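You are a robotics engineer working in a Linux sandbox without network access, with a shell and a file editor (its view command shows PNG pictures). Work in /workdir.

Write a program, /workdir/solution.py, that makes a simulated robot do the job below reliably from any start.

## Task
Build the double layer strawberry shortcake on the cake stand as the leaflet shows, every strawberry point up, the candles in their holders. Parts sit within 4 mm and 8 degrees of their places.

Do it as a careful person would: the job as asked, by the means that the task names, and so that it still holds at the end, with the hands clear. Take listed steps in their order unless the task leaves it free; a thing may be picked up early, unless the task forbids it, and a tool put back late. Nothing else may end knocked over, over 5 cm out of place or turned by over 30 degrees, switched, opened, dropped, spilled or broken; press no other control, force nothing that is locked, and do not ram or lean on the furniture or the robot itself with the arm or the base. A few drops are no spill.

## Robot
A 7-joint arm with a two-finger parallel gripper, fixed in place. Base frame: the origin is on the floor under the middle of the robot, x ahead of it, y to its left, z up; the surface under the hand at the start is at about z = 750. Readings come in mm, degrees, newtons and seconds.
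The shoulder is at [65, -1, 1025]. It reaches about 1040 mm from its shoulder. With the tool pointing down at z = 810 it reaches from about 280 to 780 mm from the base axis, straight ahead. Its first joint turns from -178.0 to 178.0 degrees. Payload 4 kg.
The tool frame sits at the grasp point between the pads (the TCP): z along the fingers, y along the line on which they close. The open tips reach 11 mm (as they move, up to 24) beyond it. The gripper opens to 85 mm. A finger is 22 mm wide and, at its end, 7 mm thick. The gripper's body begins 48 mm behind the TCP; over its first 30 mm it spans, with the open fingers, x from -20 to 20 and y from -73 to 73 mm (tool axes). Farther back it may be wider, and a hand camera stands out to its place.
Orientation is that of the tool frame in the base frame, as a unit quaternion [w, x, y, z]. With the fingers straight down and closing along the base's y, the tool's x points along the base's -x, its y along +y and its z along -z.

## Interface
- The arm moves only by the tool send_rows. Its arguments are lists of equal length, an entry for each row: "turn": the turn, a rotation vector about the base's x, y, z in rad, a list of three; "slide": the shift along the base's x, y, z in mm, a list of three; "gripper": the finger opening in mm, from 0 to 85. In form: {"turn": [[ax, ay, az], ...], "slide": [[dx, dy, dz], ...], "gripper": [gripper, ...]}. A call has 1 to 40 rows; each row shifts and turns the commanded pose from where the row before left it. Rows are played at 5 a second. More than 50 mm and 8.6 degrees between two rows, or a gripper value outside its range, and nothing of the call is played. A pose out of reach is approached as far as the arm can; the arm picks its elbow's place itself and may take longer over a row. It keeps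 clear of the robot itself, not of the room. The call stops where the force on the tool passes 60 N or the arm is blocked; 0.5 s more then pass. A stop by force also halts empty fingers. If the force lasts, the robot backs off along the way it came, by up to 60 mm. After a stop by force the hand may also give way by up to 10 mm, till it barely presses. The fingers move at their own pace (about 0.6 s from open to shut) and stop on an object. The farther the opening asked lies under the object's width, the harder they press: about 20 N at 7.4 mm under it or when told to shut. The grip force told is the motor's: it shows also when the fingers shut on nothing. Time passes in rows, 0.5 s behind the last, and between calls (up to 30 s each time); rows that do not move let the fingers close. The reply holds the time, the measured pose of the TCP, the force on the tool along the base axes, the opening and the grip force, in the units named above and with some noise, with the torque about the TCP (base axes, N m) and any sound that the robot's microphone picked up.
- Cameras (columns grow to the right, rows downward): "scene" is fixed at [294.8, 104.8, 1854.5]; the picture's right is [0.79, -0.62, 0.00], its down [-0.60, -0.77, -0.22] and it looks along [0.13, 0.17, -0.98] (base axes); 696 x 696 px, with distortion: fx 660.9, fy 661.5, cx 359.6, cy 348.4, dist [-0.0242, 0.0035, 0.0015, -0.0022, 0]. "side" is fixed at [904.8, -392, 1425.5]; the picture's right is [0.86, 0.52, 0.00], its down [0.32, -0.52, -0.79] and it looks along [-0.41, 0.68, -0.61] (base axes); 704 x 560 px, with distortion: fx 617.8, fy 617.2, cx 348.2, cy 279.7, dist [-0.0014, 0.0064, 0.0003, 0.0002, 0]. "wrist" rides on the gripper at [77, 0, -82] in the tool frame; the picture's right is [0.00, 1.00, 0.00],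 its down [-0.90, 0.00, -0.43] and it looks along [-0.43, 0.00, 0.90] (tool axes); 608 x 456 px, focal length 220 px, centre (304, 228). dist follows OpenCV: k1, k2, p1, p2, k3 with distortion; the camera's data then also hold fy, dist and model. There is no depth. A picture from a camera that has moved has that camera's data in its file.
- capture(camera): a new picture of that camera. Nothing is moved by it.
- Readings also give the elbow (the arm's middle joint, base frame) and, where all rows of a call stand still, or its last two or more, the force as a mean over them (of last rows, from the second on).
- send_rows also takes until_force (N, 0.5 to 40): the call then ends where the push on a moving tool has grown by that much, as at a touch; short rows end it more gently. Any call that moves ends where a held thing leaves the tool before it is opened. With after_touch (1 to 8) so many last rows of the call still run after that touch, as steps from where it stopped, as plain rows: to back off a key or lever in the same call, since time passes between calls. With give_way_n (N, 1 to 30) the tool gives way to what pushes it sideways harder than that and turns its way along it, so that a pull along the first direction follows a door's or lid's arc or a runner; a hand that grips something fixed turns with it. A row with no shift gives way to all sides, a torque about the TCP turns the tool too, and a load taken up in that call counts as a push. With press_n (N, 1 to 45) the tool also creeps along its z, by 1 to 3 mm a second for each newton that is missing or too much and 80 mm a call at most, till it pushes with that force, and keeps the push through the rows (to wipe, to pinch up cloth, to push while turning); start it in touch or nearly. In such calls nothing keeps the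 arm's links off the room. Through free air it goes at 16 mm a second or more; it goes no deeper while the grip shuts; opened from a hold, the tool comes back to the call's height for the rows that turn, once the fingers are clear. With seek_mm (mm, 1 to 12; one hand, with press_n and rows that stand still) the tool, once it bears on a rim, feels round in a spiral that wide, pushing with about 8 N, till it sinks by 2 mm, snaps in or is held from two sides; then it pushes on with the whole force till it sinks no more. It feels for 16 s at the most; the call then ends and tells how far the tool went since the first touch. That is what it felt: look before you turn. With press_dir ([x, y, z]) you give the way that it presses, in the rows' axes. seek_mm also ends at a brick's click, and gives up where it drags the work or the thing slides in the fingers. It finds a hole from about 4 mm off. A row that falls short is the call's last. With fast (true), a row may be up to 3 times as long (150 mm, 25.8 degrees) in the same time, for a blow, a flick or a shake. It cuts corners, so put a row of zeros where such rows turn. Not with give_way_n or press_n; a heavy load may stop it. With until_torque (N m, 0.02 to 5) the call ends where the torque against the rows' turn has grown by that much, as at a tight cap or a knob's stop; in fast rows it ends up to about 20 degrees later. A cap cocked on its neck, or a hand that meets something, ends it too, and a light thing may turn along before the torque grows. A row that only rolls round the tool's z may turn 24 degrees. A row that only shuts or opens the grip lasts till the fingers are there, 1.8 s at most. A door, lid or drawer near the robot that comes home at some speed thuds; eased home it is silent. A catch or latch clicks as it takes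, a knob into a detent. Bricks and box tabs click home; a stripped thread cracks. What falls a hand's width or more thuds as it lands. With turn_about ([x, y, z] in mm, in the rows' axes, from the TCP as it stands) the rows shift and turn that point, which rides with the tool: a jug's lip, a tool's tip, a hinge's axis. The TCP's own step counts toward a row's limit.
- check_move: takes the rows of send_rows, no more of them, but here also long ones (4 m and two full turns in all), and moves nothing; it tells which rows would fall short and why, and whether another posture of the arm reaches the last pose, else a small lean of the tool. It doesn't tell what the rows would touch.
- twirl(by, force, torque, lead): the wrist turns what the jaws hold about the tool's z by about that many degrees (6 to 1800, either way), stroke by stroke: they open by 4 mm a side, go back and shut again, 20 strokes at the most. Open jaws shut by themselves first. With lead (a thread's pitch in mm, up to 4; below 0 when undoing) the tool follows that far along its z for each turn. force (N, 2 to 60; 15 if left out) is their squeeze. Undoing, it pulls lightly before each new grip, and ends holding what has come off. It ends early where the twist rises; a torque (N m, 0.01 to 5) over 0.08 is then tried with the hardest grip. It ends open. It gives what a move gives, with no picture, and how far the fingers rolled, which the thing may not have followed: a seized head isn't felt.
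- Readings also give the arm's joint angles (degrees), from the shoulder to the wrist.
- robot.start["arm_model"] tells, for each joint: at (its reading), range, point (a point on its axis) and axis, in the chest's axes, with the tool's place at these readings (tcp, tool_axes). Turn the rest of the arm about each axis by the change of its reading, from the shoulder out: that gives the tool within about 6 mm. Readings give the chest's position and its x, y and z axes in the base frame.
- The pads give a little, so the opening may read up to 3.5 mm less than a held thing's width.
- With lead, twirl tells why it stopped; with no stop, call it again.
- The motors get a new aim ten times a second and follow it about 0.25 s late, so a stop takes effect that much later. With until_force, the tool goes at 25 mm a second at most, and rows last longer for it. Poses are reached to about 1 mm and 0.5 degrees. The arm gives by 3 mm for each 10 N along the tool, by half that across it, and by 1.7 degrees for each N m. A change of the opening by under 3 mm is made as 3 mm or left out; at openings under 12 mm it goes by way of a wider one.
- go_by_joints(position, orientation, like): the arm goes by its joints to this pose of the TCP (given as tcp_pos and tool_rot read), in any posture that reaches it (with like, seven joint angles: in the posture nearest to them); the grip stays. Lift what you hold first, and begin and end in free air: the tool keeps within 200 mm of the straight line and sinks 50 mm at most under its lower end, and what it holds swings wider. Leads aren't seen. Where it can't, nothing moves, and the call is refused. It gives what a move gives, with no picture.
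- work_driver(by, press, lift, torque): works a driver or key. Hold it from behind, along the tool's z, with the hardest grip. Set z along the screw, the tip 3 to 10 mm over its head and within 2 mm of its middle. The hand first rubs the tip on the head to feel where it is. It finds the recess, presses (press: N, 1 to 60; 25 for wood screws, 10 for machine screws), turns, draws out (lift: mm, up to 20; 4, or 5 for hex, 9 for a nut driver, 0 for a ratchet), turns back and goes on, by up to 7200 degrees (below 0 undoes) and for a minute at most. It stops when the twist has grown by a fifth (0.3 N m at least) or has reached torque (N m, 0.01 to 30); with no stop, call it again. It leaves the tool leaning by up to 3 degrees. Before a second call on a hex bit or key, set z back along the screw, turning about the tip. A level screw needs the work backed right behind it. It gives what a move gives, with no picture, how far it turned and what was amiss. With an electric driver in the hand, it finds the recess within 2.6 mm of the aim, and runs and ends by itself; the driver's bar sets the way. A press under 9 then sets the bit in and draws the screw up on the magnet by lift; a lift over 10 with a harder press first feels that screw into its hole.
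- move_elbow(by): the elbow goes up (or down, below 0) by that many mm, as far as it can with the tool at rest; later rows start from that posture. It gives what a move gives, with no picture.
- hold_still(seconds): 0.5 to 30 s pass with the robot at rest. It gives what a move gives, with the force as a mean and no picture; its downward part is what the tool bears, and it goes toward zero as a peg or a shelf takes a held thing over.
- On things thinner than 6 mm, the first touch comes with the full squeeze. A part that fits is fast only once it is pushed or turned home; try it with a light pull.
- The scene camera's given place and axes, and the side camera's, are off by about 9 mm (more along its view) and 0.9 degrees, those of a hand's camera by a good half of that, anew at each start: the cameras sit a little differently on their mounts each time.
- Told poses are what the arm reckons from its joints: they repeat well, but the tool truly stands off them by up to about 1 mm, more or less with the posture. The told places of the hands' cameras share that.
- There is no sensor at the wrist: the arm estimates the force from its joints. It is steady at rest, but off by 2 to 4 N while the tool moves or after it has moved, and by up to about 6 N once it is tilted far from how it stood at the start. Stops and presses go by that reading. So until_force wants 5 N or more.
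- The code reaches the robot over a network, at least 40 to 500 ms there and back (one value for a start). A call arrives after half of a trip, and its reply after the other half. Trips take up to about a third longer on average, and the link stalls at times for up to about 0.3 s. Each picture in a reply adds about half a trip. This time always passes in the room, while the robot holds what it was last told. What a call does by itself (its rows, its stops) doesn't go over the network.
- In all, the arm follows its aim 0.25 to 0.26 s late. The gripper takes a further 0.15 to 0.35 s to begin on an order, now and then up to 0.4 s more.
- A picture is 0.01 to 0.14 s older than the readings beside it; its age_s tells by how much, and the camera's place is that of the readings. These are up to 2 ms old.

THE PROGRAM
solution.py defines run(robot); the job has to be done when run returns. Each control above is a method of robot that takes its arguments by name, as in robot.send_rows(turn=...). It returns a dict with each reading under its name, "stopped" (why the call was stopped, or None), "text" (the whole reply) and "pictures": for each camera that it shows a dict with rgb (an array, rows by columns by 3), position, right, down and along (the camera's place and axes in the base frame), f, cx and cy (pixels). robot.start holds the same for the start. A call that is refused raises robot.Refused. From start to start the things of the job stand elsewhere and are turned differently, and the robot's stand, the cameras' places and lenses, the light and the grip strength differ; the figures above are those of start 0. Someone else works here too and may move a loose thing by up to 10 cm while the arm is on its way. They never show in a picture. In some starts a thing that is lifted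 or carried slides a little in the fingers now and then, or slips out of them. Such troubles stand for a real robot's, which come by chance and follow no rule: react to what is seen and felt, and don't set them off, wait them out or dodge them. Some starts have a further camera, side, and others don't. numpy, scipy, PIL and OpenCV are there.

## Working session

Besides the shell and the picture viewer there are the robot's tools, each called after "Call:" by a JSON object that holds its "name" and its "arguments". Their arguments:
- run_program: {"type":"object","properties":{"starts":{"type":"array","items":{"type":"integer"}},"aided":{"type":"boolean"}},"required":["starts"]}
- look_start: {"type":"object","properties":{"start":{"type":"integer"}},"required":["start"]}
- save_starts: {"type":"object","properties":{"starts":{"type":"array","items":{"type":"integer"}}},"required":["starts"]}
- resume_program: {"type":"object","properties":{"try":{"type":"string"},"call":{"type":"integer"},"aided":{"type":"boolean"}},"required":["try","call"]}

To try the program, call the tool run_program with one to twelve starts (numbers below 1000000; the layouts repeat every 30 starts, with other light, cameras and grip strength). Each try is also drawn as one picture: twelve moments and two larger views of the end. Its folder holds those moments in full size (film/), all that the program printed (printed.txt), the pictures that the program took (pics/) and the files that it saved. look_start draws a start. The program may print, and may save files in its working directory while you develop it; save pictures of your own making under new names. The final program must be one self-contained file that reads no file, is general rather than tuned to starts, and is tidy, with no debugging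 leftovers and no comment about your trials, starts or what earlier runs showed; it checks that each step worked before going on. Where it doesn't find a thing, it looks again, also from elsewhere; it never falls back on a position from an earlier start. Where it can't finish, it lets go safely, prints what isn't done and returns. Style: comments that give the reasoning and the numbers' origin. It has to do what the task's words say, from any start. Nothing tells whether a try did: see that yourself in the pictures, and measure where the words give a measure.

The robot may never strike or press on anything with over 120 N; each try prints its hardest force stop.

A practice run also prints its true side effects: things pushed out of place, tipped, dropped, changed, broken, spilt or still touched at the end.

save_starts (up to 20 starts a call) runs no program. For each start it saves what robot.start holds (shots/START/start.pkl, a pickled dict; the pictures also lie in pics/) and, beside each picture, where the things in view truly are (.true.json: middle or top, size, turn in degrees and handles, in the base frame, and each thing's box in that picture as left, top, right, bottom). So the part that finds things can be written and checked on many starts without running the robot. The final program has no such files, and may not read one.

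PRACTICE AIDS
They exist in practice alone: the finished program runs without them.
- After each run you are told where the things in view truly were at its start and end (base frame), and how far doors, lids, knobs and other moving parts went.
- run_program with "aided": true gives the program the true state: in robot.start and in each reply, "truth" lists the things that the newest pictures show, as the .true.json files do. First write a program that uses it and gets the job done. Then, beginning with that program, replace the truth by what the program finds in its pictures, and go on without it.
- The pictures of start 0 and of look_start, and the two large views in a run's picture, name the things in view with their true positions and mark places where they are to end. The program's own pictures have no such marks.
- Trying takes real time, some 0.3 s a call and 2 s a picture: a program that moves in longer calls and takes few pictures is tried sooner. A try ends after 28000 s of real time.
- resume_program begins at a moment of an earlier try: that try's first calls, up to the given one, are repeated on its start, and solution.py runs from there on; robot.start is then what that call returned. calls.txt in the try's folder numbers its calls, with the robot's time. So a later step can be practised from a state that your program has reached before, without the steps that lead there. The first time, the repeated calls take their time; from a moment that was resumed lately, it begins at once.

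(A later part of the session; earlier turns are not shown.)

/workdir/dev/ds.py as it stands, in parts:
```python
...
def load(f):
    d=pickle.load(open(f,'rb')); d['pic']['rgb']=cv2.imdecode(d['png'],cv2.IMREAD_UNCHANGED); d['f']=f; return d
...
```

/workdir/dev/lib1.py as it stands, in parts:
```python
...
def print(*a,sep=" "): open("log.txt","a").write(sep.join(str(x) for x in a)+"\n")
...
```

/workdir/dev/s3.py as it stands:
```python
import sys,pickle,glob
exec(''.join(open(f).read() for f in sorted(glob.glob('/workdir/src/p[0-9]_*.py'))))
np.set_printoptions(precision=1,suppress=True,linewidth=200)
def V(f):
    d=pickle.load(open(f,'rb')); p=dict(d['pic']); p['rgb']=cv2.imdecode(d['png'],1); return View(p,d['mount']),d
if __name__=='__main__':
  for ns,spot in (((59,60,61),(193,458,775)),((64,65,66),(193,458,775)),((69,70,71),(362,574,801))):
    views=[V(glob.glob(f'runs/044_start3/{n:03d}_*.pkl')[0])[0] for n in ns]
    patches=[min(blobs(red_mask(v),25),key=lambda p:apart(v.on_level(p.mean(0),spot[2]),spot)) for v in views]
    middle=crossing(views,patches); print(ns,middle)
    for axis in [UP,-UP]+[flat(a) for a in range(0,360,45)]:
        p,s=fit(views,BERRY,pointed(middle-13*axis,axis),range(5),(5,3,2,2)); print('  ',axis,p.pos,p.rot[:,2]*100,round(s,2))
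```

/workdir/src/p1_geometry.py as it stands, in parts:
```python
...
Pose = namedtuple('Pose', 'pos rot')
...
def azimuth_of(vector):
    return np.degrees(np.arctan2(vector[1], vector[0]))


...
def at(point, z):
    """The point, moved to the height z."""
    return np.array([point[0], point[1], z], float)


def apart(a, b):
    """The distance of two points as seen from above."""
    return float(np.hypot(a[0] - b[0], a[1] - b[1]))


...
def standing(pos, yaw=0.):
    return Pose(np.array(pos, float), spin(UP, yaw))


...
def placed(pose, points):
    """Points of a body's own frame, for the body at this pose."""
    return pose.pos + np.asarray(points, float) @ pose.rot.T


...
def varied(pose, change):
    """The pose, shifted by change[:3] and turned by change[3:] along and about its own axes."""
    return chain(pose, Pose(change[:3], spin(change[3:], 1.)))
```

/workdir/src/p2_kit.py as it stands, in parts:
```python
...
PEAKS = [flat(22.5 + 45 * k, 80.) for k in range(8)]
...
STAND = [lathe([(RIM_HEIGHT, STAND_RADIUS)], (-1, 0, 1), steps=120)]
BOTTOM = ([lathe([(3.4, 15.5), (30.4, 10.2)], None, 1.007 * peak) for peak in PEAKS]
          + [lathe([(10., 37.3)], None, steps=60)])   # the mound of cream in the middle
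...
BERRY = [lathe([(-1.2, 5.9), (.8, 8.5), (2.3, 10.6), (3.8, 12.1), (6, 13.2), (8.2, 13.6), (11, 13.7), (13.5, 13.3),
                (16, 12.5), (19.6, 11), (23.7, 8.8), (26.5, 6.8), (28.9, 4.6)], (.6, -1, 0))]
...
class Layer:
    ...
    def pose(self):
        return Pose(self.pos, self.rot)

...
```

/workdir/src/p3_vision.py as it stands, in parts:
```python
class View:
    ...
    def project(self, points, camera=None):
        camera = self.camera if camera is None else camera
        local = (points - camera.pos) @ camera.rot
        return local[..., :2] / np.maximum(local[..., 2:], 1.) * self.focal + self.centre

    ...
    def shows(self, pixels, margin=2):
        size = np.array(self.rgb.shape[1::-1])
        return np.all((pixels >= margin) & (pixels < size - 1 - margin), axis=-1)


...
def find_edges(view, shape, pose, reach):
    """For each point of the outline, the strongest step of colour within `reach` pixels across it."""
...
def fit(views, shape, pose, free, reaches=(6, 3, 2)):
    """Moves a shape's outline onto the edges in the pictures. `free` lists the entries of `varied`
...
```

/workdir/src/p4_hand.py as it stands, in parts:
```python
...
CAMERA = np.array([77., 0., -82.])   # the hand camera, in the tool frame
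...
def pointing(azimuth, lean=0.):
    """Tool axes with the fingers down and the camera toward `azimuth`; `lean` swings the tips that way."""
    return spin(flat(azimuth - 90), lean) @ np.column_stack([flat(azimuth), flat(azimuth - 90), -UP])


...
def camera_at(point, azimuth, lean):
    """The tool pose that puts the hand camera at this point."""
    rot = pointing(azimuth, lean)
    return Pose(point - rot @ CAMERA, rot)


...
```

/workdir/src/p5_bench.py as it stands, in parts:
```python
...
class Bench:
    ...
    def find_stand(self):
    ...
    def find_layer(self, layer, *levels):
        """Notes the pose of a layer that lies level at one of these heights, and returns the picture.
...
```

View /workdir/view/m.png

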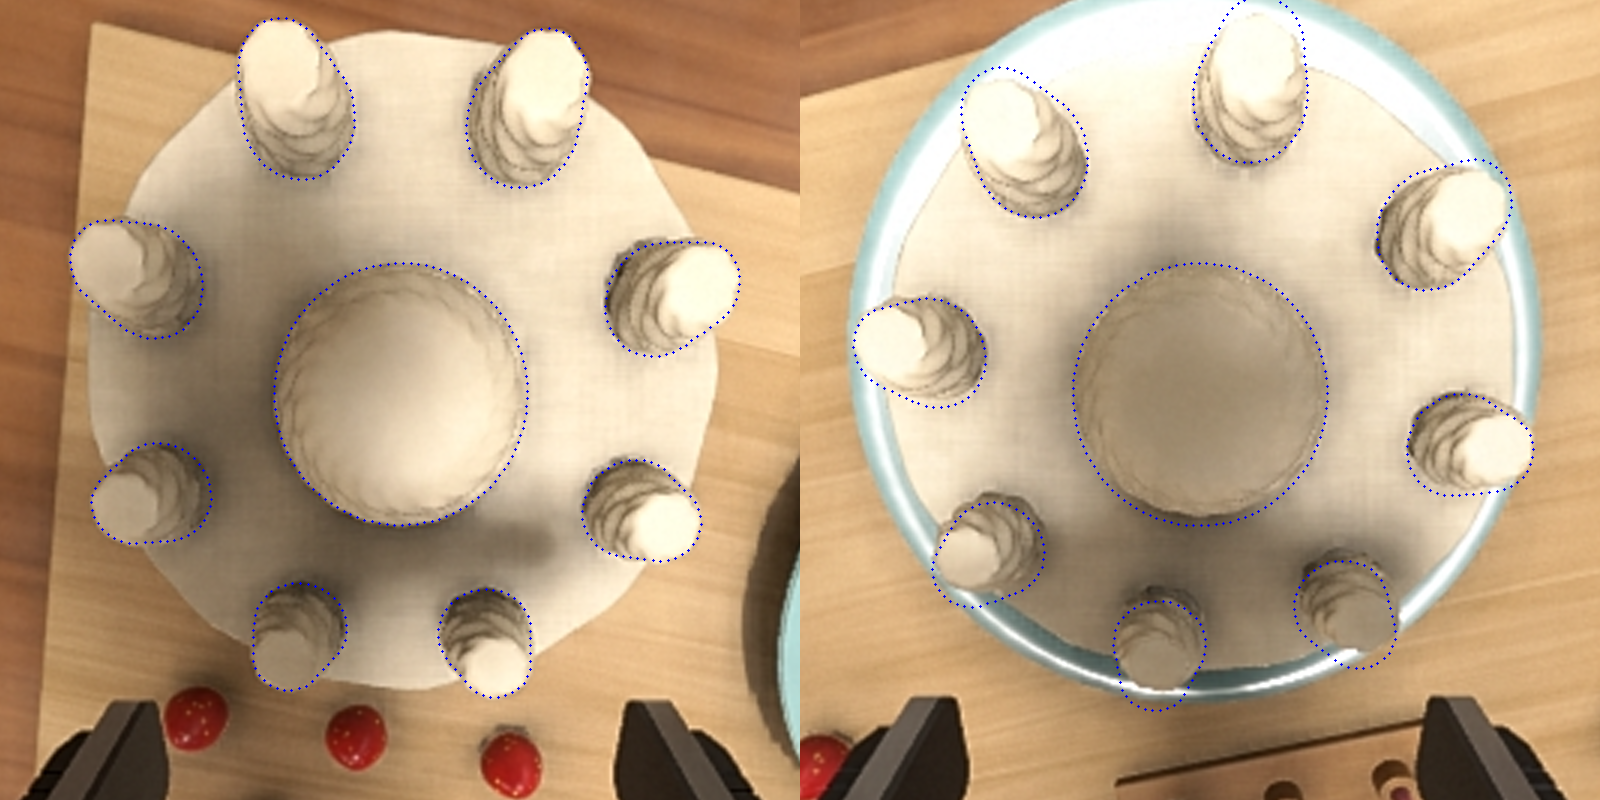

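```bash
cd /workdir; cat > dev/k2.py <<'E'
exec(open('dev/s3.py').read().split("if __name__")[0])
import re
from multiprocessing import Pool
def one(r):
    log=open(r+'/log.txt').read(); out=[]
    for m in list(re.finditer(r'#(\d+) .*find_layer.*\n.*BOTTOM \[(.*?)\].*?yaw (\S+)',log))[:3]:
        v,d=V(glob.glob(f'{r}/{int(m[1]):03d}_*.pkl')[0]); pose=standing(list(map(float,m[2].split())),float(m[3])); P=[];Q=[]
        for k in range(8):
            p,s=fit([v],[BOTTOM[k]],pose,(0,1),(4,2)); P.append(PEAKS[k][:2]); Q.append(((placed(p,PEAKS[k])-pose.pos)@pose.rot)[:2])
        P=np.array(P);Q=np.array(Q); sv=np.linalg.svd(np.linalg.lstsq(P,Q-Q.mean(0),rcond=None)[0])[1]
        out.append(f'{100*(1-sv[1]/sv[0]):.1f}')
    st=float(re.findall(r'strength (\S+)',log)[0])
    return st,r[5:]+' '+' '.join(out)+'  | '+' '.join(re.findall(r'grip draw_bottom \S+ -> (\S+)',log)[:-1])
with Pool(8) as p:
    for s,o in sorted(p.map(one,sys.argv[1:])): print(s,o)
E
python dev/k2.py runs/065* runs/066* runs/064*; ls runs | head -150 | awk -F_ '{print $1}' | uniq -c | awk '$1>3' | tr '\n' ' '
```

```text
16.1 065_start34 0.6 0.3 0.5  | 26.1/1.3 24.1/4.5 22.1/6.4
16.9 064_start5 0.7  | 
17.0 064_start18 0.7  | 
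17.2 066_start65 0.7 0.4 0.2  | 25.5/2.1 23.7/3.7 22.1/6.4
17.3 065_start37 0.4 0.3 0.5  | 25.7/2.0 23.2/3.0 21.6/6.6
18.5 065_start47 0.6 0.2 0.3  | 25.6/1.9 23.2/3.7 21.2/7.2
18.9 065_start42 0.7 3.4 2.3  | 25.5/2.0 22.8/4.0 20.7/8.1
20.2 066_start71 0.5 0.3 0.2  | 25.6/0.8 23.7/4.8 21.6/7.3
20.4 065_start35 0.5 2.0 0.5  | 26.0/2.4 22.8/5.1 20.8/6.8
21.6 065_start36 0.6 1.7 1.3  | 25.8/0.6 22.8/4.9 20.7/7.9
21.7 066_start36 0.5 2.0 0.6  | 25.8/1.2 22.8/4.7 20.7/7.8
22.3 065_start41 0.6 0.2 0.1  | 25.6/2.3 23.6/4.8 21.2/7.9
22.8 066_start33 0.7 0.2 0.1  | 25.6/2.3 22.8/3.8 20.8/6.8
23.1 066_start46 0.6 0.2 0.2  | 25.6/2.5 23.2/4.4 21.6/6.2
23.2 065_start39 0.6 0.5 0.4  | 25.5/1.0 23.2/4.5 21.2/8.0
23.3 065_start38 0.7 2.2 2.5  | 26.1/1.0 23.2/4.1 20.9/9.0
23.5 066_start32 0.5 0.4 0.3  | 25.6/3.2 23.2/5.2 21.1/8.3
25.5 064_start1 0.6  | 
26.3 065_start44 0.6 2.4 2.0  | 25.7/2.9 20.5/25.5 20.5/6.3
26.4 066_start43 0.4 3.2 2.6  | 25.5/1.2 20.1/27.0 20.1/8.0
29.2 066_start49 0.5 3.1 2.2  | 25.6/2.3 31.9/0.0 20.3/8.8
30.4 066_start75 0.7 3.4 1.5  | 25.7/2.1 31.7/0.1 20.5/7.1
31.6 065_start31 0.6 1.2 0.7  | 25.7/1.9 22.8/4.5 20.7/8.4
32.3 066_start40 0.7 3.7 3.1  | 25.6/1.0 22.7/3.9 20.0/8.5
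32.8 065_start45 0.6 1.4 0.8  | 25.5/0.6 23.7/0.1 20.4/8.0
33.8 064_start11 0.6  | 
34.5 066_start30 0.6 2.9 1.6  | 25.1/2.8 22.4/5.3 20.5/7.8
35.1 066_start48 0.5 0.7 0.6  | 25.6/3.0 22.7/4.7 20.9/8.4
      8 019       4 036      12 054       6 055       8 056       4 057       8 060       6 061       5 062       4 064      12 065 
```

```bash
cd /workdir; cat > dev/k3.py <<'E'
exec(open('dev/s3.py').read().split("if __name__")[0])
import re,copy
from multiprocessing import Pool
def variant(v,img):
    w=copy.copy(v); w.rgb=img.astype(np.float32); return w
def one(r):
    out=[]
    for f in sorted(glob.glob(r+'/*find_stand.pkl')):
        v,d=V(f); T=d['truth']; st=[t for t in T if 'stand' in t['name']]
        if not st: continue
        c=at(st[0]['centre'],d['board'])
        bs=[]
        for t in T:
            if 'straw' in t['name'] and v.shows(v.project(np.array(t['centre'])),15):
                b=at(t['centre'],d['board']); p,s=fit([v],BERRY,standing(b),(0,1),(4,2))
                if s>.7: bs.append((p.pos-b)[:2])
        row=[np.mean(bs,axis=0)]
        lg=variant(v,v.log*100)
        for w,con in ((v,(-1,0,1)),(lg,(-1,0,1)),(v,None),(v,(-1,1,0)),(lg,(-1,.5,.5)),(v,(-1,0,1.6))):
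            p,s=fit([w],[STAND[0]._replace(contrast=con)],standing(c+[2,-2,0]),(0,1),(10,4,2)); row.append((p.pos-c)[:2]-row[0])
        out.append((r[5:],len(bs),np.array(row)))
    return out
with Pool(8) as p: R=sum(p.map(one,sys.argv[1:]),[])
for r,n,row in R: print(r,n,' '.join(str(x) for x in row))
A=np.array([x[2] for x in R]); print(A.mean(0).round(2).tolist()); print(np.sqrt((A**2).sum(2).mean(0)).round(2).tolist())
E
python dev/k3.py runs/065* runs/066*
```

```text
065_start31 9 [ 0.7 -0.9] [-0.3 -0.6] [-0.  -0.5] [-0.3 -0.6] [-0.3 -0.6] [-0.1 -0.5] [-0.3 -0.6]
065_start31 9 [ 0.6 -0.8] [-0.4 -0.8] [-0.3 -0.6] [-0.4 -0.9] [-0.4 -0.9] [-0.3 -0.6] [-0.4 -0.8]
065_start34 8 [ 0.7 -0.3] [0.4 0.3] [0.5 0.4] [0.4 0.4] [0.4 0.3] [0.5 0.4] [0.5 0.4]
065_start34 8 [ 0.5 -0.4] [0.5 0.2] [0.6 0.3] [0.5 0.3] [0.5 0.2] [0.6 0.3] [0.5 0.3]
065_start35 10 [-0.1 -0.7] [-1.2 -0.6] [-0.9 -0.4] [-1.2 -0.6] [-1.2 -0.6] [-1.  -0.4] [-1.2 -0.6]
065_start35 10 [-0.4 -1. ] [-1.3 -0.7] [-1.2 -0.5] [-1.3 -0.7] [-1.4 -0.7] [-1.3 -0.5] [-1.4 -0.7]
065_start36 8 [-0.6 -0.3] [-0.  -0.5] [ 0.2 -0.4] [-0.1 -0.6] [-0.1 -0.6] [ 0.2 -0.5] [-0.1 -0.5]
065_start36 8 [-0.9 -0. ] [ 0.  -0.6] [ 0.2 -0.5] [-0.1 -0.7] [-0.  -0.7] [ 0.2 -0.5] [-0.  -0.6]
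065_start37 7 [0.1 0.1] [-0.3  0.3] [-0.1  0.4] [-0.3  0.3] [-0.3  0.2] [-0.1  0.3] [-0.2  0.3]
065_start37 7 [-0.1 -0.1] [-0.3  0.1] [-0.2  0.2] [-0.3  0.1] [-0.4  0.1] [-0.2  0.2] [-0.3  0.2]
065_start38 10 [-0.5 -0.1] [1.5 0.2] [1.7 0.4] [1.6 0.2] [1.5 0.1] [1.7 0.4] [1.6 0.2]
065_start38 10 [-0.7 -0.4] [1.3 0.1] [1.5 0.3] [1.2 0.3] [1.3 0.1] [1.4 0.2] [1.4 0.1]
065_start39 9 [ 0.3 -0. ] [-0.7 -0. ] [-0.5  0.1] [-0.7 -0.1] [-0.7 -0. ] [-0.5  0.1] [-0.7 -0. ]
065_start39 10 [0.2 0.2] [-0.7  0.1] [-0.5  0.2] [-0.7  0.1] [-0.7  0.1] [-0.6  0.2] [-0.7  0.1]
065_start41 8 [-0.9 -0.1] [ 0.6 -0.3] [ 0.7 -0.2] [ 0.8 -0.2] [ 0.6 -0.3] [ 0.7 -0.2] [ 0.7 -0.3]
065_start41 7 [-0.7 -0.3] [ 0.6 -0.3] [ 0.7 -0.2] [ 0.6 -0.2] [ 0.6 -0.4] [ 0.7 -0.3] [ 0.7 -0.3]
065_start42 9 [0.4 0.5] [1.  0.4] [1.2 0.6] [1.1 0.5] [0.9 0.4] [1.1 0.5] [1.  0.4]
065_start42 9 [0.4 0.4] [1.  0.3] [1.2 0.4] [1.  0.4] [1.  0.2] [1.1 0.3] [1.1 0.3]
065_start44 8 [ 0.1 -0.3] [1.2 0.5] [1.4 0.7] [1.3 0.6] [1.2 0.4] [1.3 0.6] [1.3 0.5]
065_start44 8 [-0.1 -0.5] [1.2 0.3] [1.3 0.4] [1.3 0.5] [1.2 0.3] [1.3 0.4] [1.3 0.4]
065_start45 9 [ 0.8 -1. ] [1.5 0.8] [1.7 1. ] [1.6 0.8] [1.4 0.7] [1.6 1. ] [1.5 0.7]
065_start45 10 [ 1.  -0.7] [1.5 1.4] [1.7 1.6] [1.6 1.6] [1.5 1.4] [1.6 1.6] [1.6 1.4]
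065_start47 8 [-0.2 -0.5] [0.5 0.5] [0.6 0.6] [0.5 0.6] [0.4 0.4] [0.5 0.5] [0.5 0.5]
065_start47 8 [-0.  -0.5] [0.5 0.3] [0.6 0.3] [0.5 0.4] [0.4 0.2] [0.5 0.3] [0.5 0.4]
066_start30 10 [ 0.2 -0.3] [-0.2 -0.3] [ 0.  -0.2] [-0.2 -0.3] [-0.2 -0.3] [-0.  -0.2] [-0.2 -0.3]
066_start30 10 [-0.  -0.2] [ 0.1 -0.3] [ 0.2 -0.2] [ 0.1 -0.3] [ 0.1 -0.3] [ 0.2 -0.2] [ 0.1 -0.2]
066_start32 10 [-0.4 -0.2] [-0.4 -0.6] [-0.3 -0.5] [-0.5 -0.6] [-0.5 -0.7] [-0.3 -0.5] [-0.4 -0.6]
066_start32 10 [-0.2 -0.4] [-0.5 -0.7] [-0.4 -0.6] [-0.5 -0.7] [-0.5 -0.7] [-0.4 -0.6] [-0.5 -0.7]
066_start33 10 [ 1.1 -0.2] [1.8 0.6] [1.9 0.9] [1.8 0.7] [1.7 0.6] [1.9 0.8] [1.8 0.6]
066_start33 10 [ 0.9 -0.2] [2.  0.7] [2.2 0.9] [1.9 0.9] [2.  0.7] [2.1 0.9] [2.  0.7]
066_start36 8 [-0.9 -0.4] [ 0.1 -0.4] [ 0.3 -0.4] [ 0.  -0.5] [ 0.1 -0.5] [ 0.3 -0.4] [ 0.1 -0.4]
066_start36 8 [-1.  -0.5] [ 0.3 -0.3] [ 0.5 -0.2] [ 0.2 -0.2] [ 0.3 -0.3] [ 0.5 -0.2] [ 0.3 -0.2]
066_start40 8 [-0.5 -0.1] [-0.1  0.3] [0.1 0.4] [-0.1  0.3] [-0.1  0.3] [0.  0.4] [-0.1  0.4]
066_start40 8 [-0.4 -0.2] [-0.1  0.3] [0.  0.4] [-0.2  0.3] [-0.2  0.3] [-0.   0.4] [-0.2  0.3]
066_start43 8 [0.1 0.1] [-0.1 -0.5] [ 0.1 -0.4] [-0.1 -0.5] [-0.1 -0.5] [ 0.1 -0.4] [-0.1 -0.5]
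066_start43 8 [-0.2  0.2] [-0.1 -0.6] [ 0.  -0.5] [-0.1 -0.6] [-0.1 -0.6] [-0.  -0.5] [-0.1 -0.6]
066_start46 8 [-0.3 -0.2] [-0.2 -0.4] [-0.  -0.3] [-0.3 -0.4] [-0.3 -0.4] [-0.  -0.3] [-0.3 -0.4]
066_start46 7 [-0.3 -0.1] [-0.2 -0.5] [-0.  -0.3] [-0.2 -0.5] [-0.2 -0.5] [-0.1 -0.4] [-0.2 -0.4]
066_start48 8 [-0.5  0.9] [ 0.5 -0.1] [0.5 0. ] [0.5 0. ] [ 0.4 -0.1] [ 0.5 -0. ] [ 0.5 -0.1]
066_start48 8 [-0.5  1.1] [ 0.6 -0.2] [ 0.7 -0.1] [ 0.5 -0.1] [ 0.5 -0.2] [ 0.6 -0.1] [ 0.5 -0.1]
066_start49 8 [-0.5 -0.5] [0.4 0.6] [0.6 0.7] [0.4 0.7] [0.4 0.6] [0.6 0.7] [0.5 0.7]
066_start49 8 [-0.5 -0.2] [0.4 0.4] [0.7 0.5] [0.5 0.4] [0.4 0.4] [0.7 0.5] [0.5 0.4]
066_start65 10 [ 0.7 -0.5] [-0.7 -0.6] [-0.5 -0.5] [-0.7 -0.6] [-0.7 -0.7] [-0.5 -0.5] [-0.7 -0.6]
066_start65 10 [ 0.7 -0.5] [-0.6 -0.7] [-0.5 -0.6] [-0.6 -0.6] [-0.6 -0.7] [-0.5 -0.6] [-0.6 -0.6]
066_start71 9 [0.7 0.2] [ 0.2 -0.2] [ 0.3 -0.1] [ 0.1 -0.2] [ 0.2 -0.2] [ 0.3 -0.1] [ 0.2 -0.1]
066_start71 9 [0.6 0.2] [ 0.2 -0.3] [ 0.3 -0.2] [ 0.2 -0.3] [ 0.2 -0.3] [ 0.3 -0.3] [ 0.2 -0.3]
066_start75 8 [0.6 0. ] [ 0.  -0.4] [ 0.1 -0.3] [ 0.  -0.3] [ 0.  -0.4] [ 0.1 -0.3] [ 0.1 -0.3]
066_start75 9 [0.5 0. ] [0.2 0.7] [0.3 0.7] [0.2 0.7] [0.2 0.6] [0.3 0.7] [0.3 0.7]
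[[0.01, -0.2], [0.25, -0.04], [0.4, 0.08], [0.24, 0.0], [0.21, -0.08], [0.36, 0.05], [0.25, -0.02]]
[0.73, 0.93, 0.99, 0.97, 0.91, 0.96, 0.94]
```

```bash
cd /workdir; cat > dev/k4.py <<'E'
exec(open('dev/s3.py').read().split("if __name__")[0])
import re,copy
from multiprocessing import Pool
np.set_printoptions(precision=2)
def one(r):
    out=[r]
    fs=sorted(glob.glob(r+'/[0-9]*.pkl')); mount=pickle.load(open(fs[-1],'rb'))['mount']; board=pickle.load(open(fs[-1],'rb'))['board']
    out.append(f'mount {mount} board {board:.1f}')
    for f in fs[:14]:
        v,d=V(f); v.camera=varied(v.told,mount); T=d['truth']; st=[t for t in T if 'stand' in t['name']]
        bs=[]
        for t in T:
            if 'straw' in t['name'] and v.shows(v.project(np.array(t['centre'])),15):
                b=at(t['centre'],board); p,s=fit([v],BERRY,standing(b),(0,1),(4,2))
                if s>.7: bs.append((p.pos-b)[:2])
        o=f"{f.split('/')[-1][:16]:16s} az {azimuth_of(-v.camera.rot[:,1]):5.0f} cam {np.round(v.camera.pos)} berries {len(bs)} {np.mean(bs,axis=0) if bs else ''} sd {np.std(bs,axis=0) if bs else ''}"
        if st:
            c=at(st[0]['centre'],board); p,s=fit([v],STAND,standing(c),(0,1),(4,2)); p2,s=fit([v],STAND,standing(c),(0,1,2),(4,2)); o+=f' stand {(p.pos-c)[:2]} {p2.pos-c} {s:.2f}'
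        out.append(o)
    return '\n'.join(out)
with Pool(8) as p: print('\n'.join(p.map(one,sys.argv[1:])))
E
python dev/k4.py runs/066_start33 runs/065_start45 runs/065_start35 runs/065_start38
```

```text
runs/066_start33
mount [  2.    -6.   -11.6   -0.15  -0.47  -0.04] board 762.4
001_overview.pkl az    33 cam [ 507.  330. 1200.] berries 13 [1.55 0.  ] sd [0.55 0.82] stand [3.22 0.66] [2.85 0.39 1.24] 0.89
002_feel_height. az    34 cam [ 554.  368. 1100.] berries 11 [ 1.54 -0.24] sd [0.54 1.03] stand [2.92 0.29] [ 2.45 -0.12  1.69] 0.91
003_calibrate_ca az    61 cam [ 223.  390. 1028.] berries 7 [0.15 0.79] sd [0.52 0.59] stand [2.35 0.66] [2.12 0.62 0.31] 0.48
004_calibrate_ca az   -20 cam [353. 396. 993.] berries 7 [1.7  0.22] sd [0.29 0.43] stand [0. 0.] [0. 0. 0.] 0.00
005_calibrate_ca az   141 cam [ 261.  427. 1024.] berries 7 [1.68 0.21] sd [0.33 0.46] stand [ 3.8  -0.24] [ 4.29 -0.31 -0.72] 0.25
006_calibrate_ca az    85 cam [633. 172. 993.] berries 6 [ 1.6  -0.09] sd [0.31 0.41] stand [0. 0.] [0. 0. 0.] 0.00
007_calibrate_ca az     6 cam [ 688.   63. 1011.] berries 8 [ 1.55 -0.38] sd [0.35 0.85] stand [1.48 0.87] [ 2.59 -0.71  2.19] 0.51
008_calibrate_ca az   -75 cam [ 614.   73. 1025.] berries 6 [ 1.47 -0.35] sd [0.39 0.3 ] stand [0.94 1.59] [ 0.91  1.78 -0.29] 0.36
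009_find_layer.p az    13 cam [ 770.  174. 1045.] berries 5 [ 0.57 -0.88] sd [0.16 0.27] stand [-0.    2.74] [ 1.39 -0.11  2.71] 0.66
010_find_stand.p az    34 cam [ 557.  366. 1043.] berries 10 [ 1.14 -0.24] sd [0.88 1.13] stand [2.9 0.4] [ 2.32 -0.11  1.6 ] 0.92
011_find_layer.p az    58 cam [ 364.  584. 1043.] berries 7 [ 0.71 -0.44] sd [0.48 0.67] stand [ 2.88 -1.38] [ 2.12 -0.63  2.09] 0.69
012_find_candles az    32 cam [ 481.  290. 1123.] berries 13 [ 1.37 -0.03] sd [0.83 1.13] stand [3.64 1.27] [2.94 0.6  1.52] 0.92
013_draw_bottom. az   123 cam [363. 592. 995.] berries 7 [-0.02  0.15] sd [0.45 0.74] stand [ 2.83 -1.19] [0.42 0.9  4.04] 0.47
014_find_stand.p az    34 cam [ 559.  368. 1042.] berries 10 [ 0.92 -0.22] sd [1.17 1.21] stand [2.97 0.49] [ 2.26 -0.04  1.75] 0.82
runs/065_start45
mount [-1.4   2.87 -0.94  0.18  0.15 -0.55] board 762.3
001_overview.pkl az    34 cam [ 484.  326. 1191.] berries 13 [1.18 0.05] sd [0.48 0.86] stand [2.5  0.37] [2.14 0.12 1.12] 0.91
002_feel_height. az    35 cam [ 545.  378. 1091.] berries 11 [ 1.08 -0.49] sd [0.51 1.12] stand [ 2.1 -0.1] [ 1.63 -0.52  1.63] 0.92
003_calibrate_ca az    63 cam [ 213.  409. 1017.] berries 7 [0.15 0.56] sd [0.45 0.37] stand [ 1.89 -0.51] [ 0.15 -0.43  2.12] 0.52
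004_calibrate_ca az   -17 cam [337. 430. 989.] berries 7 [1.54 0.25] sd [0.28 0.28] stand [0. 0.] [0. 0. 0.] 0.00
005_calibrate_ca az   143 cam [ 262.  442. 1014.] berries 7 [1.22 0.35] sd [0.3 0.2] stand [ 2.26 -1.38] [ 4.51 -2.09 -3.24] 0.21
006_calibrate_ca az    87 cam [621. 166. 990.] berries 6 [ 1.23 -0.39] sd [0.45 0.37] stand [0. 0.] [0. 0. 0.] 0.00
007_calibrate_ca az     6 cam [ 669.   73. 1006.] berries 7 [ 1.24 -0.83] sd [0.39 0.51] stand [1.04 0.11] [ 1.67 -0.69  1.1 ] 0.46
008_calibrate_ca az   -73 cam [ 609.   91. 1014.] berries 6 [ 1.05 -0.34] sd [0.53 0.4 ] stand [0.35 0.93] [0.43 0.57 0.57] 0.34
009_find_layer.p az    14 cam [ 759.  186. 1035.] berries 4 [ 0.47 -1.19] sd [0.17 0.16] stand [0.11 1.25] [ 0.99 -0.65  1.94] 0.63
010_find_stand.p az    35 cam [ 545.  376. 1034.] berries 9 [ 0.75 -0.95] sd [0.74 1.14] stand [ 2.23 -0.18] [ 1.55 -0.78  1.72] 0.94
011_find_layer.p az    59 cam [ 359.  597. 1036.] berries 6 [0.79 0.32] sd [0.42 0.14] stand [ 2.91 -1.44] [ 2.08 -0.74  1.71] 0.69
012_draw_bottom. az   122 cam [365. 591. 987.] berries 6 [0.41 0.7 ] sd [0.5  0.15] stand [ 2.04 -0.63] [ 2.51 -1.02 -0.72] 0.41
013_find_stand.p az    35 cam [ 540.  374. 1034.] berries 10 [ 0.97 -0.69] sd [0.7 1. ] stand [2.49 0.72] [1.85 0.26 1.42] 0.84
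014_find_layer.p az    35 cam [ 541.  373. 1031.] berries 9 [ 1.02 -0.76] sd [0.6  1.08] stand [2.55 0.86] [1.89 0.35 1.48] 0.83
runs/065_start35
mount [ 4.12 -3.12  3.55 -0.38 -0.45  0.11] board 761.5
001_overview.pkl az    36 cam [ 477.  339. 1186.] berries 13 [-0.35 -1.09] sd [0.47 0.35] stand [-1.21 -1.6 ] [-0.02 -1.   -2.96] 0.90
002_feel_height. az    35 cam [ 546.  378. 1086.] berries 12 [-0.27 -1.08] sd [0.4  0.38] stand [-1.34 -1.91] [-0.85 -1.63 -1.53] 0.91
003_calibrate_ca az    63 cam [ 211.  407. 1014.] berries 7 [-0.16 -1.03] sd [0.43 0.13] stand [ 0.35 -1.11] [ 2.57 -0.58 -2.54] 0.47
004_calibrate_ca az   -16 cam [330. 423. 981.] berries 7 [-0.21 -1.29] sd [0.4  0.16] stand [0. 0.] [0. 0. 0.] 0.00
005_calibrate_ca az   143 cam [ 251.  448. 1011.] berries 7 [-0.19 -1.14] sd [0.51 0.17] stand [0.35 0.92] [-3.44  2.2   5.32] 0.23
006_calibrate_ca az    86 cam [631. 171. 981.] berries 6 [-0.49 -0.86] sd [0.36 0.16] stand [0. 0.] [0. 0. 0.] 0.00
007_calibrate_ca az     6 cam [678.  71. 998.] berries 7 [-0.76 -0.77] sd [0.33 0.17] stand [-1.23 -0.13] [-0.57 -0.96  1.05] 0.45
008_calibrate_ca az   -74 cam [ 610.   88. 1010.] berries 6 [-0.42 -0.86] sd [0.29 0.16] stand [-0.9   0.35] [-1.2   2.13 -2.7 ] 0.44
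009_find_layer.p az    14 cam [ 770.  194. 1029.] berries 4 [-0.19 -0.42] sd [0.18 0.13] stand [-2.31  0.45] [-2.22  0.25  0.28] 0.60
010_find_stand.p az    35 cam [ 540.  374. 1027.] berries 10 [-0.07 -0.72] sd [0.27 0.37] stand [-1.23 -1.32] [-0.68 -1.05 -1.2 ] 0.94
011_find_layer.p az    60 cam [ 355.  602. 1028.] berries 6 [ 0.07 -0.92] sd [0.37 0.24] stand [ 0.78 -2.54] [ 0.75 -2.5   0.08] 0.66
012_draw_bottom. az   123 cam [361. 598. 982.] berries 6 [ 0.22 -1.19] sd [0.33 0.3 ] stand [ 1.15 -2.91] [ 0.21 -1.75  1.85] 0.54
013_find_stand.p az    35 cam [ 543.  375. 1027.] berries 10 [-0.43 -0.99] sd [0.36 0.42] stand [-1.77 -1.66] [-1.15 -1.45 -1.24] 0.79
014_find_layer.p az    35 cam [ 543.  376. 1024.] berries 10 [-0.11 -0.85] sd [0.35 0.36] stand [-1.29 -1.5 ] [-0.75 -1.31 -1.06] 0.78
runs/065_start38
mount [ 0.96 -2.17 -1.62  0.24  0.33  0.7 ] board 761.4
001_overview.pkl az    36 cam [ 480.  360. 1191.] berries 12 [-0.18 -0.11] sd [0.25 0.87] stand [ 1.2  -0.07] [ 0.95 -0.17  0.75] 0.89
002_feel_height. az    35 cam [ 531.  378. 1091.] berries 11 [-0.24 -0.02] sd [0.32 0.9 ] stand [0.76 0.  ] [ 0.37 -0.29  1.27] 0.90
003_calibrate_ca az    63 cam [ 199.  403. 1019.] berries 7 [ 0.32 -0.18] sd [0.24 0.53] stand [ 1.76 -1.11] [ 0.43 -1.16  1.58] 0.45
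004_calibrate_ca az   -17 cam [322. 423. 986.] berries 7 [ 0.42 -0.06] sd [0.2  0.51] stand [0. 0.] [0. 0. 0.] 0.00
005_calibrate_ca az   143 cam [ 240.  441. 1015.] berries 7 [ 0.18 -0.06] sd [0.25 0.52] stand [ 1.29 -1.28] [-2.95  0.41  5.67] 0.20
006_calibrate_ca az    86 cam [616. 178. 986.] berries 6 [-0.4  -0.36] sd [0.2 0.4] stand [0. 0.] [0. 0. 0.] 0.00
007_calibrate_ca az     6 cam [ 670.   79. 1003.] berries 7 [-0.98 -0.02] sd [0.89 1.43] stand [-0.43  0.8 ] [ 1.35 -1.73  3.46] 0.45
008_calibrate_ca az   -74 cam [ 603.   94. 1015.] berries 6 [-0.43 -0.37] sd [0.34 0.49] stand [0.07 1.55] [-0.29  2.33 -1.39] 0.43
009_find_layer.p az    14 cam [ 756.  194. 1033.] berries 4 [-1.03 -0.46] sd [0.16 0.18] stand [-0.91  1.37] [ 0.01 -0.5   3.  ] 0.61
010_find_stand.p az    34 cam [ 530.  377. 1033.] berries 10 [-0.54 -0.13] sd [0.68 1.03] stand [1.   0.07] [ 0.43 -0.37  1.35] 0.93
011_find_layer.p az    60 cam [ 340.  600. 1034.] berries 6 [-0.27 -0.62] sd [0.2  0.31] stand [ 1.37 -2.21] [ 0.7  -1.55  1.61] 0.66
012_draw_bottom. az   122 cam [352. 594. 986.] berries 6 [-0.67 -0.7 ] sd [0.2  0.35] stand [ 1.04 -1.94] [-0.13 -0.46  2.33] 0.55
013_find_stand.p az    34 cam [ 539.  377. 1032.] berries 10 [-0.69 -0.42] sd [0.56 1.14] stand [ 0.64 -0.32] [ 0.14 -0.69  1.21] 0.83
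014_find_layer.p az    34 cam [ 539.  377. 1030.] berries 10 [-0.54 -0.36] sd [0.55 1.1 ] stand [ 0.84 -0.21] [ 0.32 -0.63  1.28] 0.82
```

```bash
cd /workdir; cat > dev/k5.py <<'E'
exec(open('dev/s3.py').read().split("if __name__")[0])
import re,copy
from multiprocessing import Pool
np.set_printoptions(precision=2)
def one(r):
    fs=sorted(glob.glob(r+'/[0-9]*.pkl')); last=pickle.load(open(fs[-1],'rb')); mount=last['mount']; board=last['board']
    out=[r+f" mount {mount} board {board:.1f} "+str({k:v for k,v in last['pic'].items() if k in('f','fy','cx','cy','dist','model')})]
    S=[]; names={}
    for f in fs[:12]:
        v,d=V(f); v.camera=varied(v.told,mount); T=d['truth']
        for t in T:
            if 'straw' in t['name'] and v.shows(v.project(np.array(t['centre'])),15):
                b=at(t['centre'],board); p,s=fit([v],BERRY,standing(b),(0,1),(4,2))
                if s>.7: S.append((find_edges(v,BERRY,p,2),b))
            if 'stand' in t['name']:
                b=at(t['centre'],board); p,s=fit([v],STAND,standing(b),(0,1,2),(4,2))
                if s>.8: e=find_edges(v,STAND,p,2); S.append((e,b))
    def gaps(x):
        o=[]
        for e,b in S:
            v=e.view; cam=varied(v.told,x[:6]); P=b+e.points+x[6:9]
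            local=(P-cam.pos)@cam.rot; u=local[:,:2]/local[:,2:]; u=u*(1+x[9]/100+x[10]/100*(u**2).sum(1,keepdims=True))
            o.append(e.weights*((u*v.focal+v.centre+x[11:13]-e.pixels)*e.normals).sum(1))
        return np.concatenate(o)
    for name,free in (('mount+xy',range(8)),('+z',range(9)),('+f',[*range(8),9]),('+z+f',range(10)),('+z+f+k',range(11)),('+z+f+c',[*range(10),11,12])):
        B=np.eye(13)[list(free)]; x0=np.append(mount,np.zeros(7))
        res=least_squares(lambda x:gaps(x0+x@B),np.zeros(len(B)),loss='cauchy',f_scale=.5,x_scale='jac')
        out.append(f'   {name:9s} cost {res.cost:.0f} {res.x@B}')
    return '\n'.join(out)
with Pool(8) as p: print('\n'.join(p.map(one,sys.argv[1:])))
E
python dev/k5.py runs/066_start33 runs/065_start45 runs/065_start35 runs/065_start38 runs/065_start44 runs/065_start42 runs/066_start65 runs/066_start30
```

```text
runs/066_start33 mount [  2.    -6.   -11.6   -0.15  -0.47  -0.04] board 762.4 {'f': 220.1, 'cx': 304.0, 'cy': 228.0}
   mount+xy  cost 182 [-0.36 -1.12  1.53 -0.22  0.06 -0.06  1.53 -0.18  0.    0.    0.    0.    0.  ]
   +z        cost 181 [-0.36 -1.02  1.35 -0.21  0.06 -0.06  1.53 -0.18  0.2   0.    0.    0.    0.  ]
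   +f        cost 181 [-0.35 -1.11  1.06 -0.22  0.05 -0.06  1.52 -0.18  0.    0.16  0.    0.    0.  ]
   +z+f      cost 181 [-0.35 -1.05  0.99 -0.22  0.05 -0.06  1.53 -0.18  0.13  0.15  0.    0.    0.  ]
   +z+f+k    cost 181 [-0.36 -1.09  1.06 -0.22  0.06 -0.06  1.52 -0.19  0.1   0.1   0.04  0.    0.  ]
   +z+f+c    cost 180 [-0.35 -0.74  0.61 -0.24  0.05 -0.06  1.54 -0.17  0.2   0.24  0.   -0.01  0.35]
runs/065_start45 mount [-1.4   2.87 -0.94  0.18  0.15 -0.55] board 762.3 {'f': 220.1, 'cx': 304.0, 'cy': 228.0}
   mount+xy  cost 208 [-0.18 -0.57  1.16 -0.11 -0.01 -0.08  1.04 -0.15  0.    0.    0.    0.    0.  ]
   +z        cost 208 [-0.18 -0.48  0.98 -0.1  -0.01 -0.08  1.04 -0.15  0.2   0.    0.    0.    0.  ]
   +f        cost 208 [-0.17 -0.57  0.71 -0.12 -0.01 -0.08  1.02 -0.15  0.    0.17  0.    0.    0.  ]
   +z+f      cost 208 [-0.17 -0.52  0.64 -0.11 -0.01 -0.08  1.03 -0.15  0.12  0.15  0.    0.    0.  ]
   +z+f+k    cost 207 [-0.19 -0.59  0.59 -0.13 -0.01 -0.08  1.01 -0.15  0.06  0.1   0.13  0.    0.  ]
   +z+f+c    cost 207 [-0.3  -0.25  0.34 -0.15 -0.03 -0.08  1.03 -0.15  0.13  0.24  0.   -0.19  0.38]
runs/065_start35 mount [ 4.12 -3.12  3.55 -0.38 -0.45  0.11] board 761.5 {'f': 220.1, 'cx': 304.0, 'cy': 228.0}
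   mount+xy  cost 136 [ 0.13  0.77 -0.79  0.16 -0.02  0.   -0.33 -0.96  0.    0.    0.    0.    0.  ]
   +z        cost 136 [ 0.12  0.7  -0.64  0.16 -0.02  0.   -0.33 -0.96 -0.16  0.    0.    0.    0.  ]
   +f        cost 136 [ 0.12  0.78 -0.55  0.16 -0.02  0.   -0.32 -0.96  0.   -0.09  0.    0.    0.  ]
   +z+f      cost 136 [ 0.12  0.72 -0.48  0.16 -0.02  0.   -0.32 -0.96 -0.12 -0.08  0.    0.    0.  ]
   +z+f+k    cost 134 [ 0.11  0.66 -0.5   0.15 -0.02  0.   -0.34 -0.96 -0.16 -0.14  0.12  0.    0.  ]
   +z+f+c    cost 128 [ 0.32  0.11  0.33  0.29 -0.01  0.   -0.34 -0.95 -0.19 -0.31  0.    0.27 -1.02]
runs/065_start38 mount [ 0.96 -2.17 -1.62  0.24  0.33  0.7 ] board 761.4 {'f': 220.1, 'cx': 304.0, 'cy': 228.0}
   mount+xy  cost 154 [-0.41 -0.85  1.04 -0.14  0.07 -0.08  0.04 -0.26  0.    0.    0.    0.    0.  ]
   +z        cost 153 [-0.41 -0.72  0.8  -0.13  0.07 -0.09  0.04 -0.26  0.26  0.    0.    0.    0.  ]
   +f        cost 153 [-0.42 -0.86  0.78 -0.15  0.07 -0.08  0.03 -0.27  0.    0.1   0.    0.    0.  ]
   +z+f      cost 153 [-0.42 -0.75  0.68 -0.13  0.07 -0.09  0.04 -0.26  0.23  0.06  0.    0.    0.  ]
   +z+f+k    cost 153 [-0.41 -0.73  0.71 -0.13  0.07 -0.09  0.04 -0.26  0.24  0.07 -0.03  0.    0.  ]
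   +z+f+c    cost 152 [-0.22 -0.7   0.6  -0.14  0.09 -0.09  0.05 -0.26  0.23  0.08  0.    0.25  0.05]
runs/065_start44 mount [-0.51  1.87  0.77  0.12 -0.18 -0.22] board 762.1 {'f': 220.1, 'cx': 304.0, 'cy': 228.0}
   mount+xy  cost 119 [-0.3  -0.71  0.83 -0.12  0.06 -0.04  0.34 -0.03  0.    0.    0.    0.    0.  ]
   +z        cost 118 [-0.3  -0.6   0.64 -0.11  0.06 -0.04  0.34 -0.03  0.21  0.    0.    0.    0.  ]
   +f        cost 119 [-0.3  -0.7   0.89 -0.12  0.05 -0.04  0.34 -0.03  0.   -0.02  0.    0.    0.  ]
   +z+f      cost 118 [-0.29 -0.59  0.76 -0.11  0.05 -0.04  0.35 -0.02  0.22 -0.05  0.    0.    0.  ]
   +z+f+k    cost 118 [-0.29 -0.58  0.78 -0.11  0.05 -0.04  0.35 -0.02  0.23 -0.05 -0.02  0.    0.  ]
   +z+f+c    cost 118 [-0.48 -0.62  0.87 -0.11  0.04 -0.04  0.34 -0.03  0.22 -0.09  0.   -0.24 -0.03]
runs/065_start42 mount [ 4.37 -0.72  6.72  0.19 -0.36  0.  ] board 762.5 {'f': 220.1, 'cx': 304.0, 'cy': 228.0}
   mount+xy  cost 134 [-0.28 -0.66  0.68 -0.15  0.05  0.    0.54  0.65  0.    0.    0.    0.    0.  ]
   +z        cost 133 [-0.29 -0.82  0.96 -0.17  0.05  0.    0.52  0.64 -0.3   0.    0.    0.    0.  ]
   +f        cost 134 [-0.28 -0.67  0.56 -0.15  0.05  0.    0.53  0.65  0.    0.05  0.    0.    0.  ]
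   +z+f      cost 133 [-0.3  -0.85  0.74 -0.17  0.05  0.    0.52  0.64 -0.34  0.1   0.    0.    0.  ]
   +z+f+k    cost 132 [-0.3  -0.9   0.77 -0.18  0.05  0.    0.51  0.64 -0.37  0.04  0.09  0.    0.  ]
   +z+f+c    cost 132 [ 0.02 -0.91  0.78 -0.16  0.08 -0.    0.52  0.65 -0.33  0.08  0.    0.44 -0.09]
runs/066_start65 mount [ 0.49 -4.4   4.42  0.87  0.2  -0.27] board 762.4 {'f': 220.1, 'cx': 304.0, 'cy': 228.0}
   mount+xy  cost 136 [-0.07  0.26 -0.48  0.05  0.01 -0.01  0.53 -0.53  0.    0.    0.    0.    0.  ]
   +z        cost 135 [-0.08  0.21 -0.39  0.04  0.01 -0.01  0.53 -0.53 -0.1   0.    0.    0.    0.  ]
   +f        cost 135 [-0.08  0.23 -0.09  0.05  0.01 -0.01  0.54 -0.52  0.   -0.15  0.    0.    0.  ]
   +z+f      cost 135 [-0.08  0.22 -0.08  0.05  0.01 -0.01  0.54 -0.52 -0.02 -0.14  0.    0.    0.  ]
   +z+f+k    cost 134 [-0.07  0.15 -0.05  0.03  0.01 -0.01  0.53 -0.52 -0.05 -0.21  0.09  0.    0.  ]
   +z+f+c    cost 128 [ 0.21 -0.4   0.53  0.14  0.03 -0.02  0.51 -0.52 -0.16 -0.3   0.    0.38 -0.88]
runs/066_start30 mount [-1.93  1.2   9.33  0.24 -0.35  0.31] board 762.2 {'f': 220.1, 'cx': 304.0, 'cy': 228.0}
   mount+xy  cost 136 [-0.04 -0.03 -0.29 -0.03  0.    0.   -0.19 -0.33  0.    0.    0.    0.    0.  ]
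   +z        cost 134 [-0.06 -0.27  0.13 -0.05  0.01  0.01 -0.21 -0.32 -0.46  0.    0.    0.    0.  ]
   +f        cost 132 [-0.05 -0.04  0.58 -0.02  0.    0.   -0.18 -0.32  0.   -0.35  0.    0.    0.  ]
   +z+f      cost 131 [-0.06 -0.19  0.73 -0.03  0.    0.   -0.19 -0.31 -0.3  -0.3   0.    0.    0.  ]
   +z+f+k    cost 130 [-0.07 -0.23  0.74 -0.04  0.01  0.   -0.19 -0.31 -0.33 -0.35  0.09  0.    0.  ]
   +z+f+c    cost 130 [-0.06 -0.42  1.03  0.01 -0.    0.   -0.19 -0.31 -0.35 -0.38  0.   -0.02 -0.34]
```

```bash
cd /workdir; cat > dev/k6.py <<'E'
exec(open('dev/s3.py').read().split("if __name__")[0])
import re,copy,os
from multiprocessing import Pool
np.set_printoptions(precision=2)
def collect(r):
    fs=sorted(glob.glob(r+'/[0-9]*.pkl')); last=pickle.load(open(fs[-1],'rb')); mount=last['mount']; board=last['board']
    S=[]; views=[]; spots=[]; tags=[]
    for i,f in enumerate(fs[:11]):
        v,d=V(f); v.camera=varied(v.told,mount); T=d['truth']; tags.append(f.split('/')[-1][4:-4])
        for t in T:
            for key,shape,lim,fr in (('straw',BERRY,.7,(0,1)),('stand',STAND,.8,(0,1,2))):
                if key in t['name'] and v.shows(v.project(np.array(t['centre'])),15):
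                    b=at(t['centre'],board); p,s=fit([v],shape,standing(b),fr,(4,2))
                    if s>lim:
                        if all(apart(b,o)>.1 for o in spots): spots.append(b)
                        k=int(np.argmin([apart(b,o) for o in spots])); e=find_edges(v,shape,p,2)
                        S.append((i,k,key,e.points,e.normals,e.pixels,e.weights))
        views.append((tuple(v.told),v.focal,v.centre))
    return dict(r=r,S=S,views=views,spots=np.array(spots),tags=tags,mount=mount,board=board)
if __name__=='__main__':
    with Pool(8) as p: pickle.dump(p.map(collect,sys.argv[1:]),open('/tmp/cal.pkl','wb'))
E
python dev/k6.py runs/065* runs/066* runs/054* ; nproc
cat > dev/k7.py <<'E'
import os; os.environ['OMP_NUM_THREADS']=os.environ['OPENBLAS_NUM_THREADS']='1'
exec(open('dev/s3.py').read().split("if __name__")[0])
from multiprocessing import Pool
np.set_printoptions(precision=2)
def solve(D,use,stand,wt,wr,truth=0):
    S=[s for s in D['S'] if use(D['tags'][s[0]]) and (stand or s[2]=='straw')]; n=len(D['spots']); m=len(D['views'])
    I=np.concatenate([[s[0]]*len(s[3]) for s in S]); K=np.concatenate([[s[1]]*len(s[3]) for s in S]); P,N,X,W=(np.concatenate([s[j] for s in S]) for j in (3,4,5,6))
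    f,c=D['views'][0][1:]
    def gaps(x):
        cams=[varied(varied(Pose(*v[0]),x[8+2*n+6*i:14+2*n+6*i]),x[:6]) for i,v in enumerate(D['views'])]
        C=np.array([q.pos for q in cams]); R=np.array([q.rot for q in cams]); sp=D['spots']+np.c_[x[8:8+2*n].reshape(-1,2)+x[6:8],np.zeros(n)]
        L=np.einsum('ni,nij->nj',sp[K]+P-C[I],R[I]); g=W*((L[:,:2]/L[:,2:]*f+c-X)*N).sum(1)
        g=np.sign(g)*.5*np.sqrt(np.log1p((g/.5)**2))
        return np.concatenate([g,x[8:8+2*n]*(truth or .001),x[6:8]*.001,(x[8+2*n:].reshape(-1,6)*([wt]*3+[wr]*3)).ravel()])
    return least_squares(gaps,np.append(D['mount'],np.zeros(2+2*n+6*m)),x_scale='jac',max_nfev=12).x[:6]
cal=lambda t:t in('overview','calibrate_camera'); every=lambda t:True
VAR={'now':(cal,0,300,3000),'soft':(cal,0,3,20),'softer':(cal,0,1,10),'+stand':(cal,1,300,3000),'+stand soft':(cal,1,3,20),'all':(every,1,300,3000),'all soft':(every,1,3,20),'all softer':(every,1,1,10),'all soft t':(every,1,1,100)}
def effect(mount,ref):
    "bias of a point 205 under the camera, less that of the berry in the hand"
    tool=camera_at(np.array([0,0,205.]),0,10); axes=np.array([[0,1,0],[-.9,0,-.43],[-.43,0,.9]]).T; axes/=np.linalg.norm(axes,axis=0)
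    def bias(tool,p):
        told=Pose(placed(tool,CAMERA),tool.rot@axes); a=varied(told,ref); b=varied(told,mount); d=b.rot@((p-a.pos)@a.rot)
        return (b.pos+d*(p[2]-b.pos[2])/d[2]-p)[:2]
    return np.append(bias(tool,np.array([0,0,15.])),bias(Pose(np.zeros(3),pointing(0)),np.array([0,0,-17.])))
def one(D):
    ref=solve(D,every,1,3,20,truth=5)
    return np.array([effect(D['mount'],ref)]+[effect(solve(D,*v),ref) for v in VAR.values()])
DS=pickle.load(open('/tmp/cal.pkl','rb'))
with Pool(8) as p: R=np.array(p.map(one,DS))
for j,name in enumerate(['ran']+list(VAR)): print(f'{name:12s}','mean',R[:,j].mean(0),'rms',np.sqrt((R[:,j]**2).mean(0)),'max',abs(R[:,j]).max(0))
E
time python dev/k7.py
```

```text
2
ran          mean [ 0.02 -0.06  0.05 -0.07] rms [0.13 0.12 0.49 0.13] max [0.51 0.33 1.07 0.33]
now          mean [ 0.01 -0.06  0.02 -0.06] rms [0.12 0.12 0.47 0.12] max [0.43 0.29 1.04 0.28]
soft         mean [ 0.05 -0.04  0.04 -0.04] rms [0.1  0.11 0.55 0.11] max [0.31 0.25 1.16 0.3 ]
softer       mean [ 0.16 -0.02  0.13 -0.01] rms [0.19 0.1  0.58 0.1 ] max [0.42 0.23 1.23 0.32]
+stand       mean [-0.   -0.07 -0.18 -0.08] rms [0.12 0.12 0.34 0.13] max [0.43 0.32 0.7  0.3 ]
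+stand soft  mean [ 0.02 -0.06 -0.21 -0.08] rms [0.1  0.11 0.34 0.11] max [0.31 0.26 0.68 0.29]
all          mean [ 0.01 -0.06  0.05 -0.06] rms [0.1  0.11 0.15 0.09] max [0.39 0.3  0.34 0.25]
all soft     mean [ 0.05 -0.05 -0.   -0.05] rms [0.11 0.11 0.11 0.08] max [0.3  0.23 0.27 0.15]
all softer   mean [ 0.24 -0.02  0.19 -0.02] rms [0.28 0.09 0.23 0.08] max [0.63 0.18 0.49 0.19]
all soft t   mean [ 0.22 -0.    0.17  0.02] rms [0.26 0.09 0.21 0.07] max [0.61 0.2  0.51 0.14]
real	1m27.963s
user	2m51.792s
sys	0m1.858s
```

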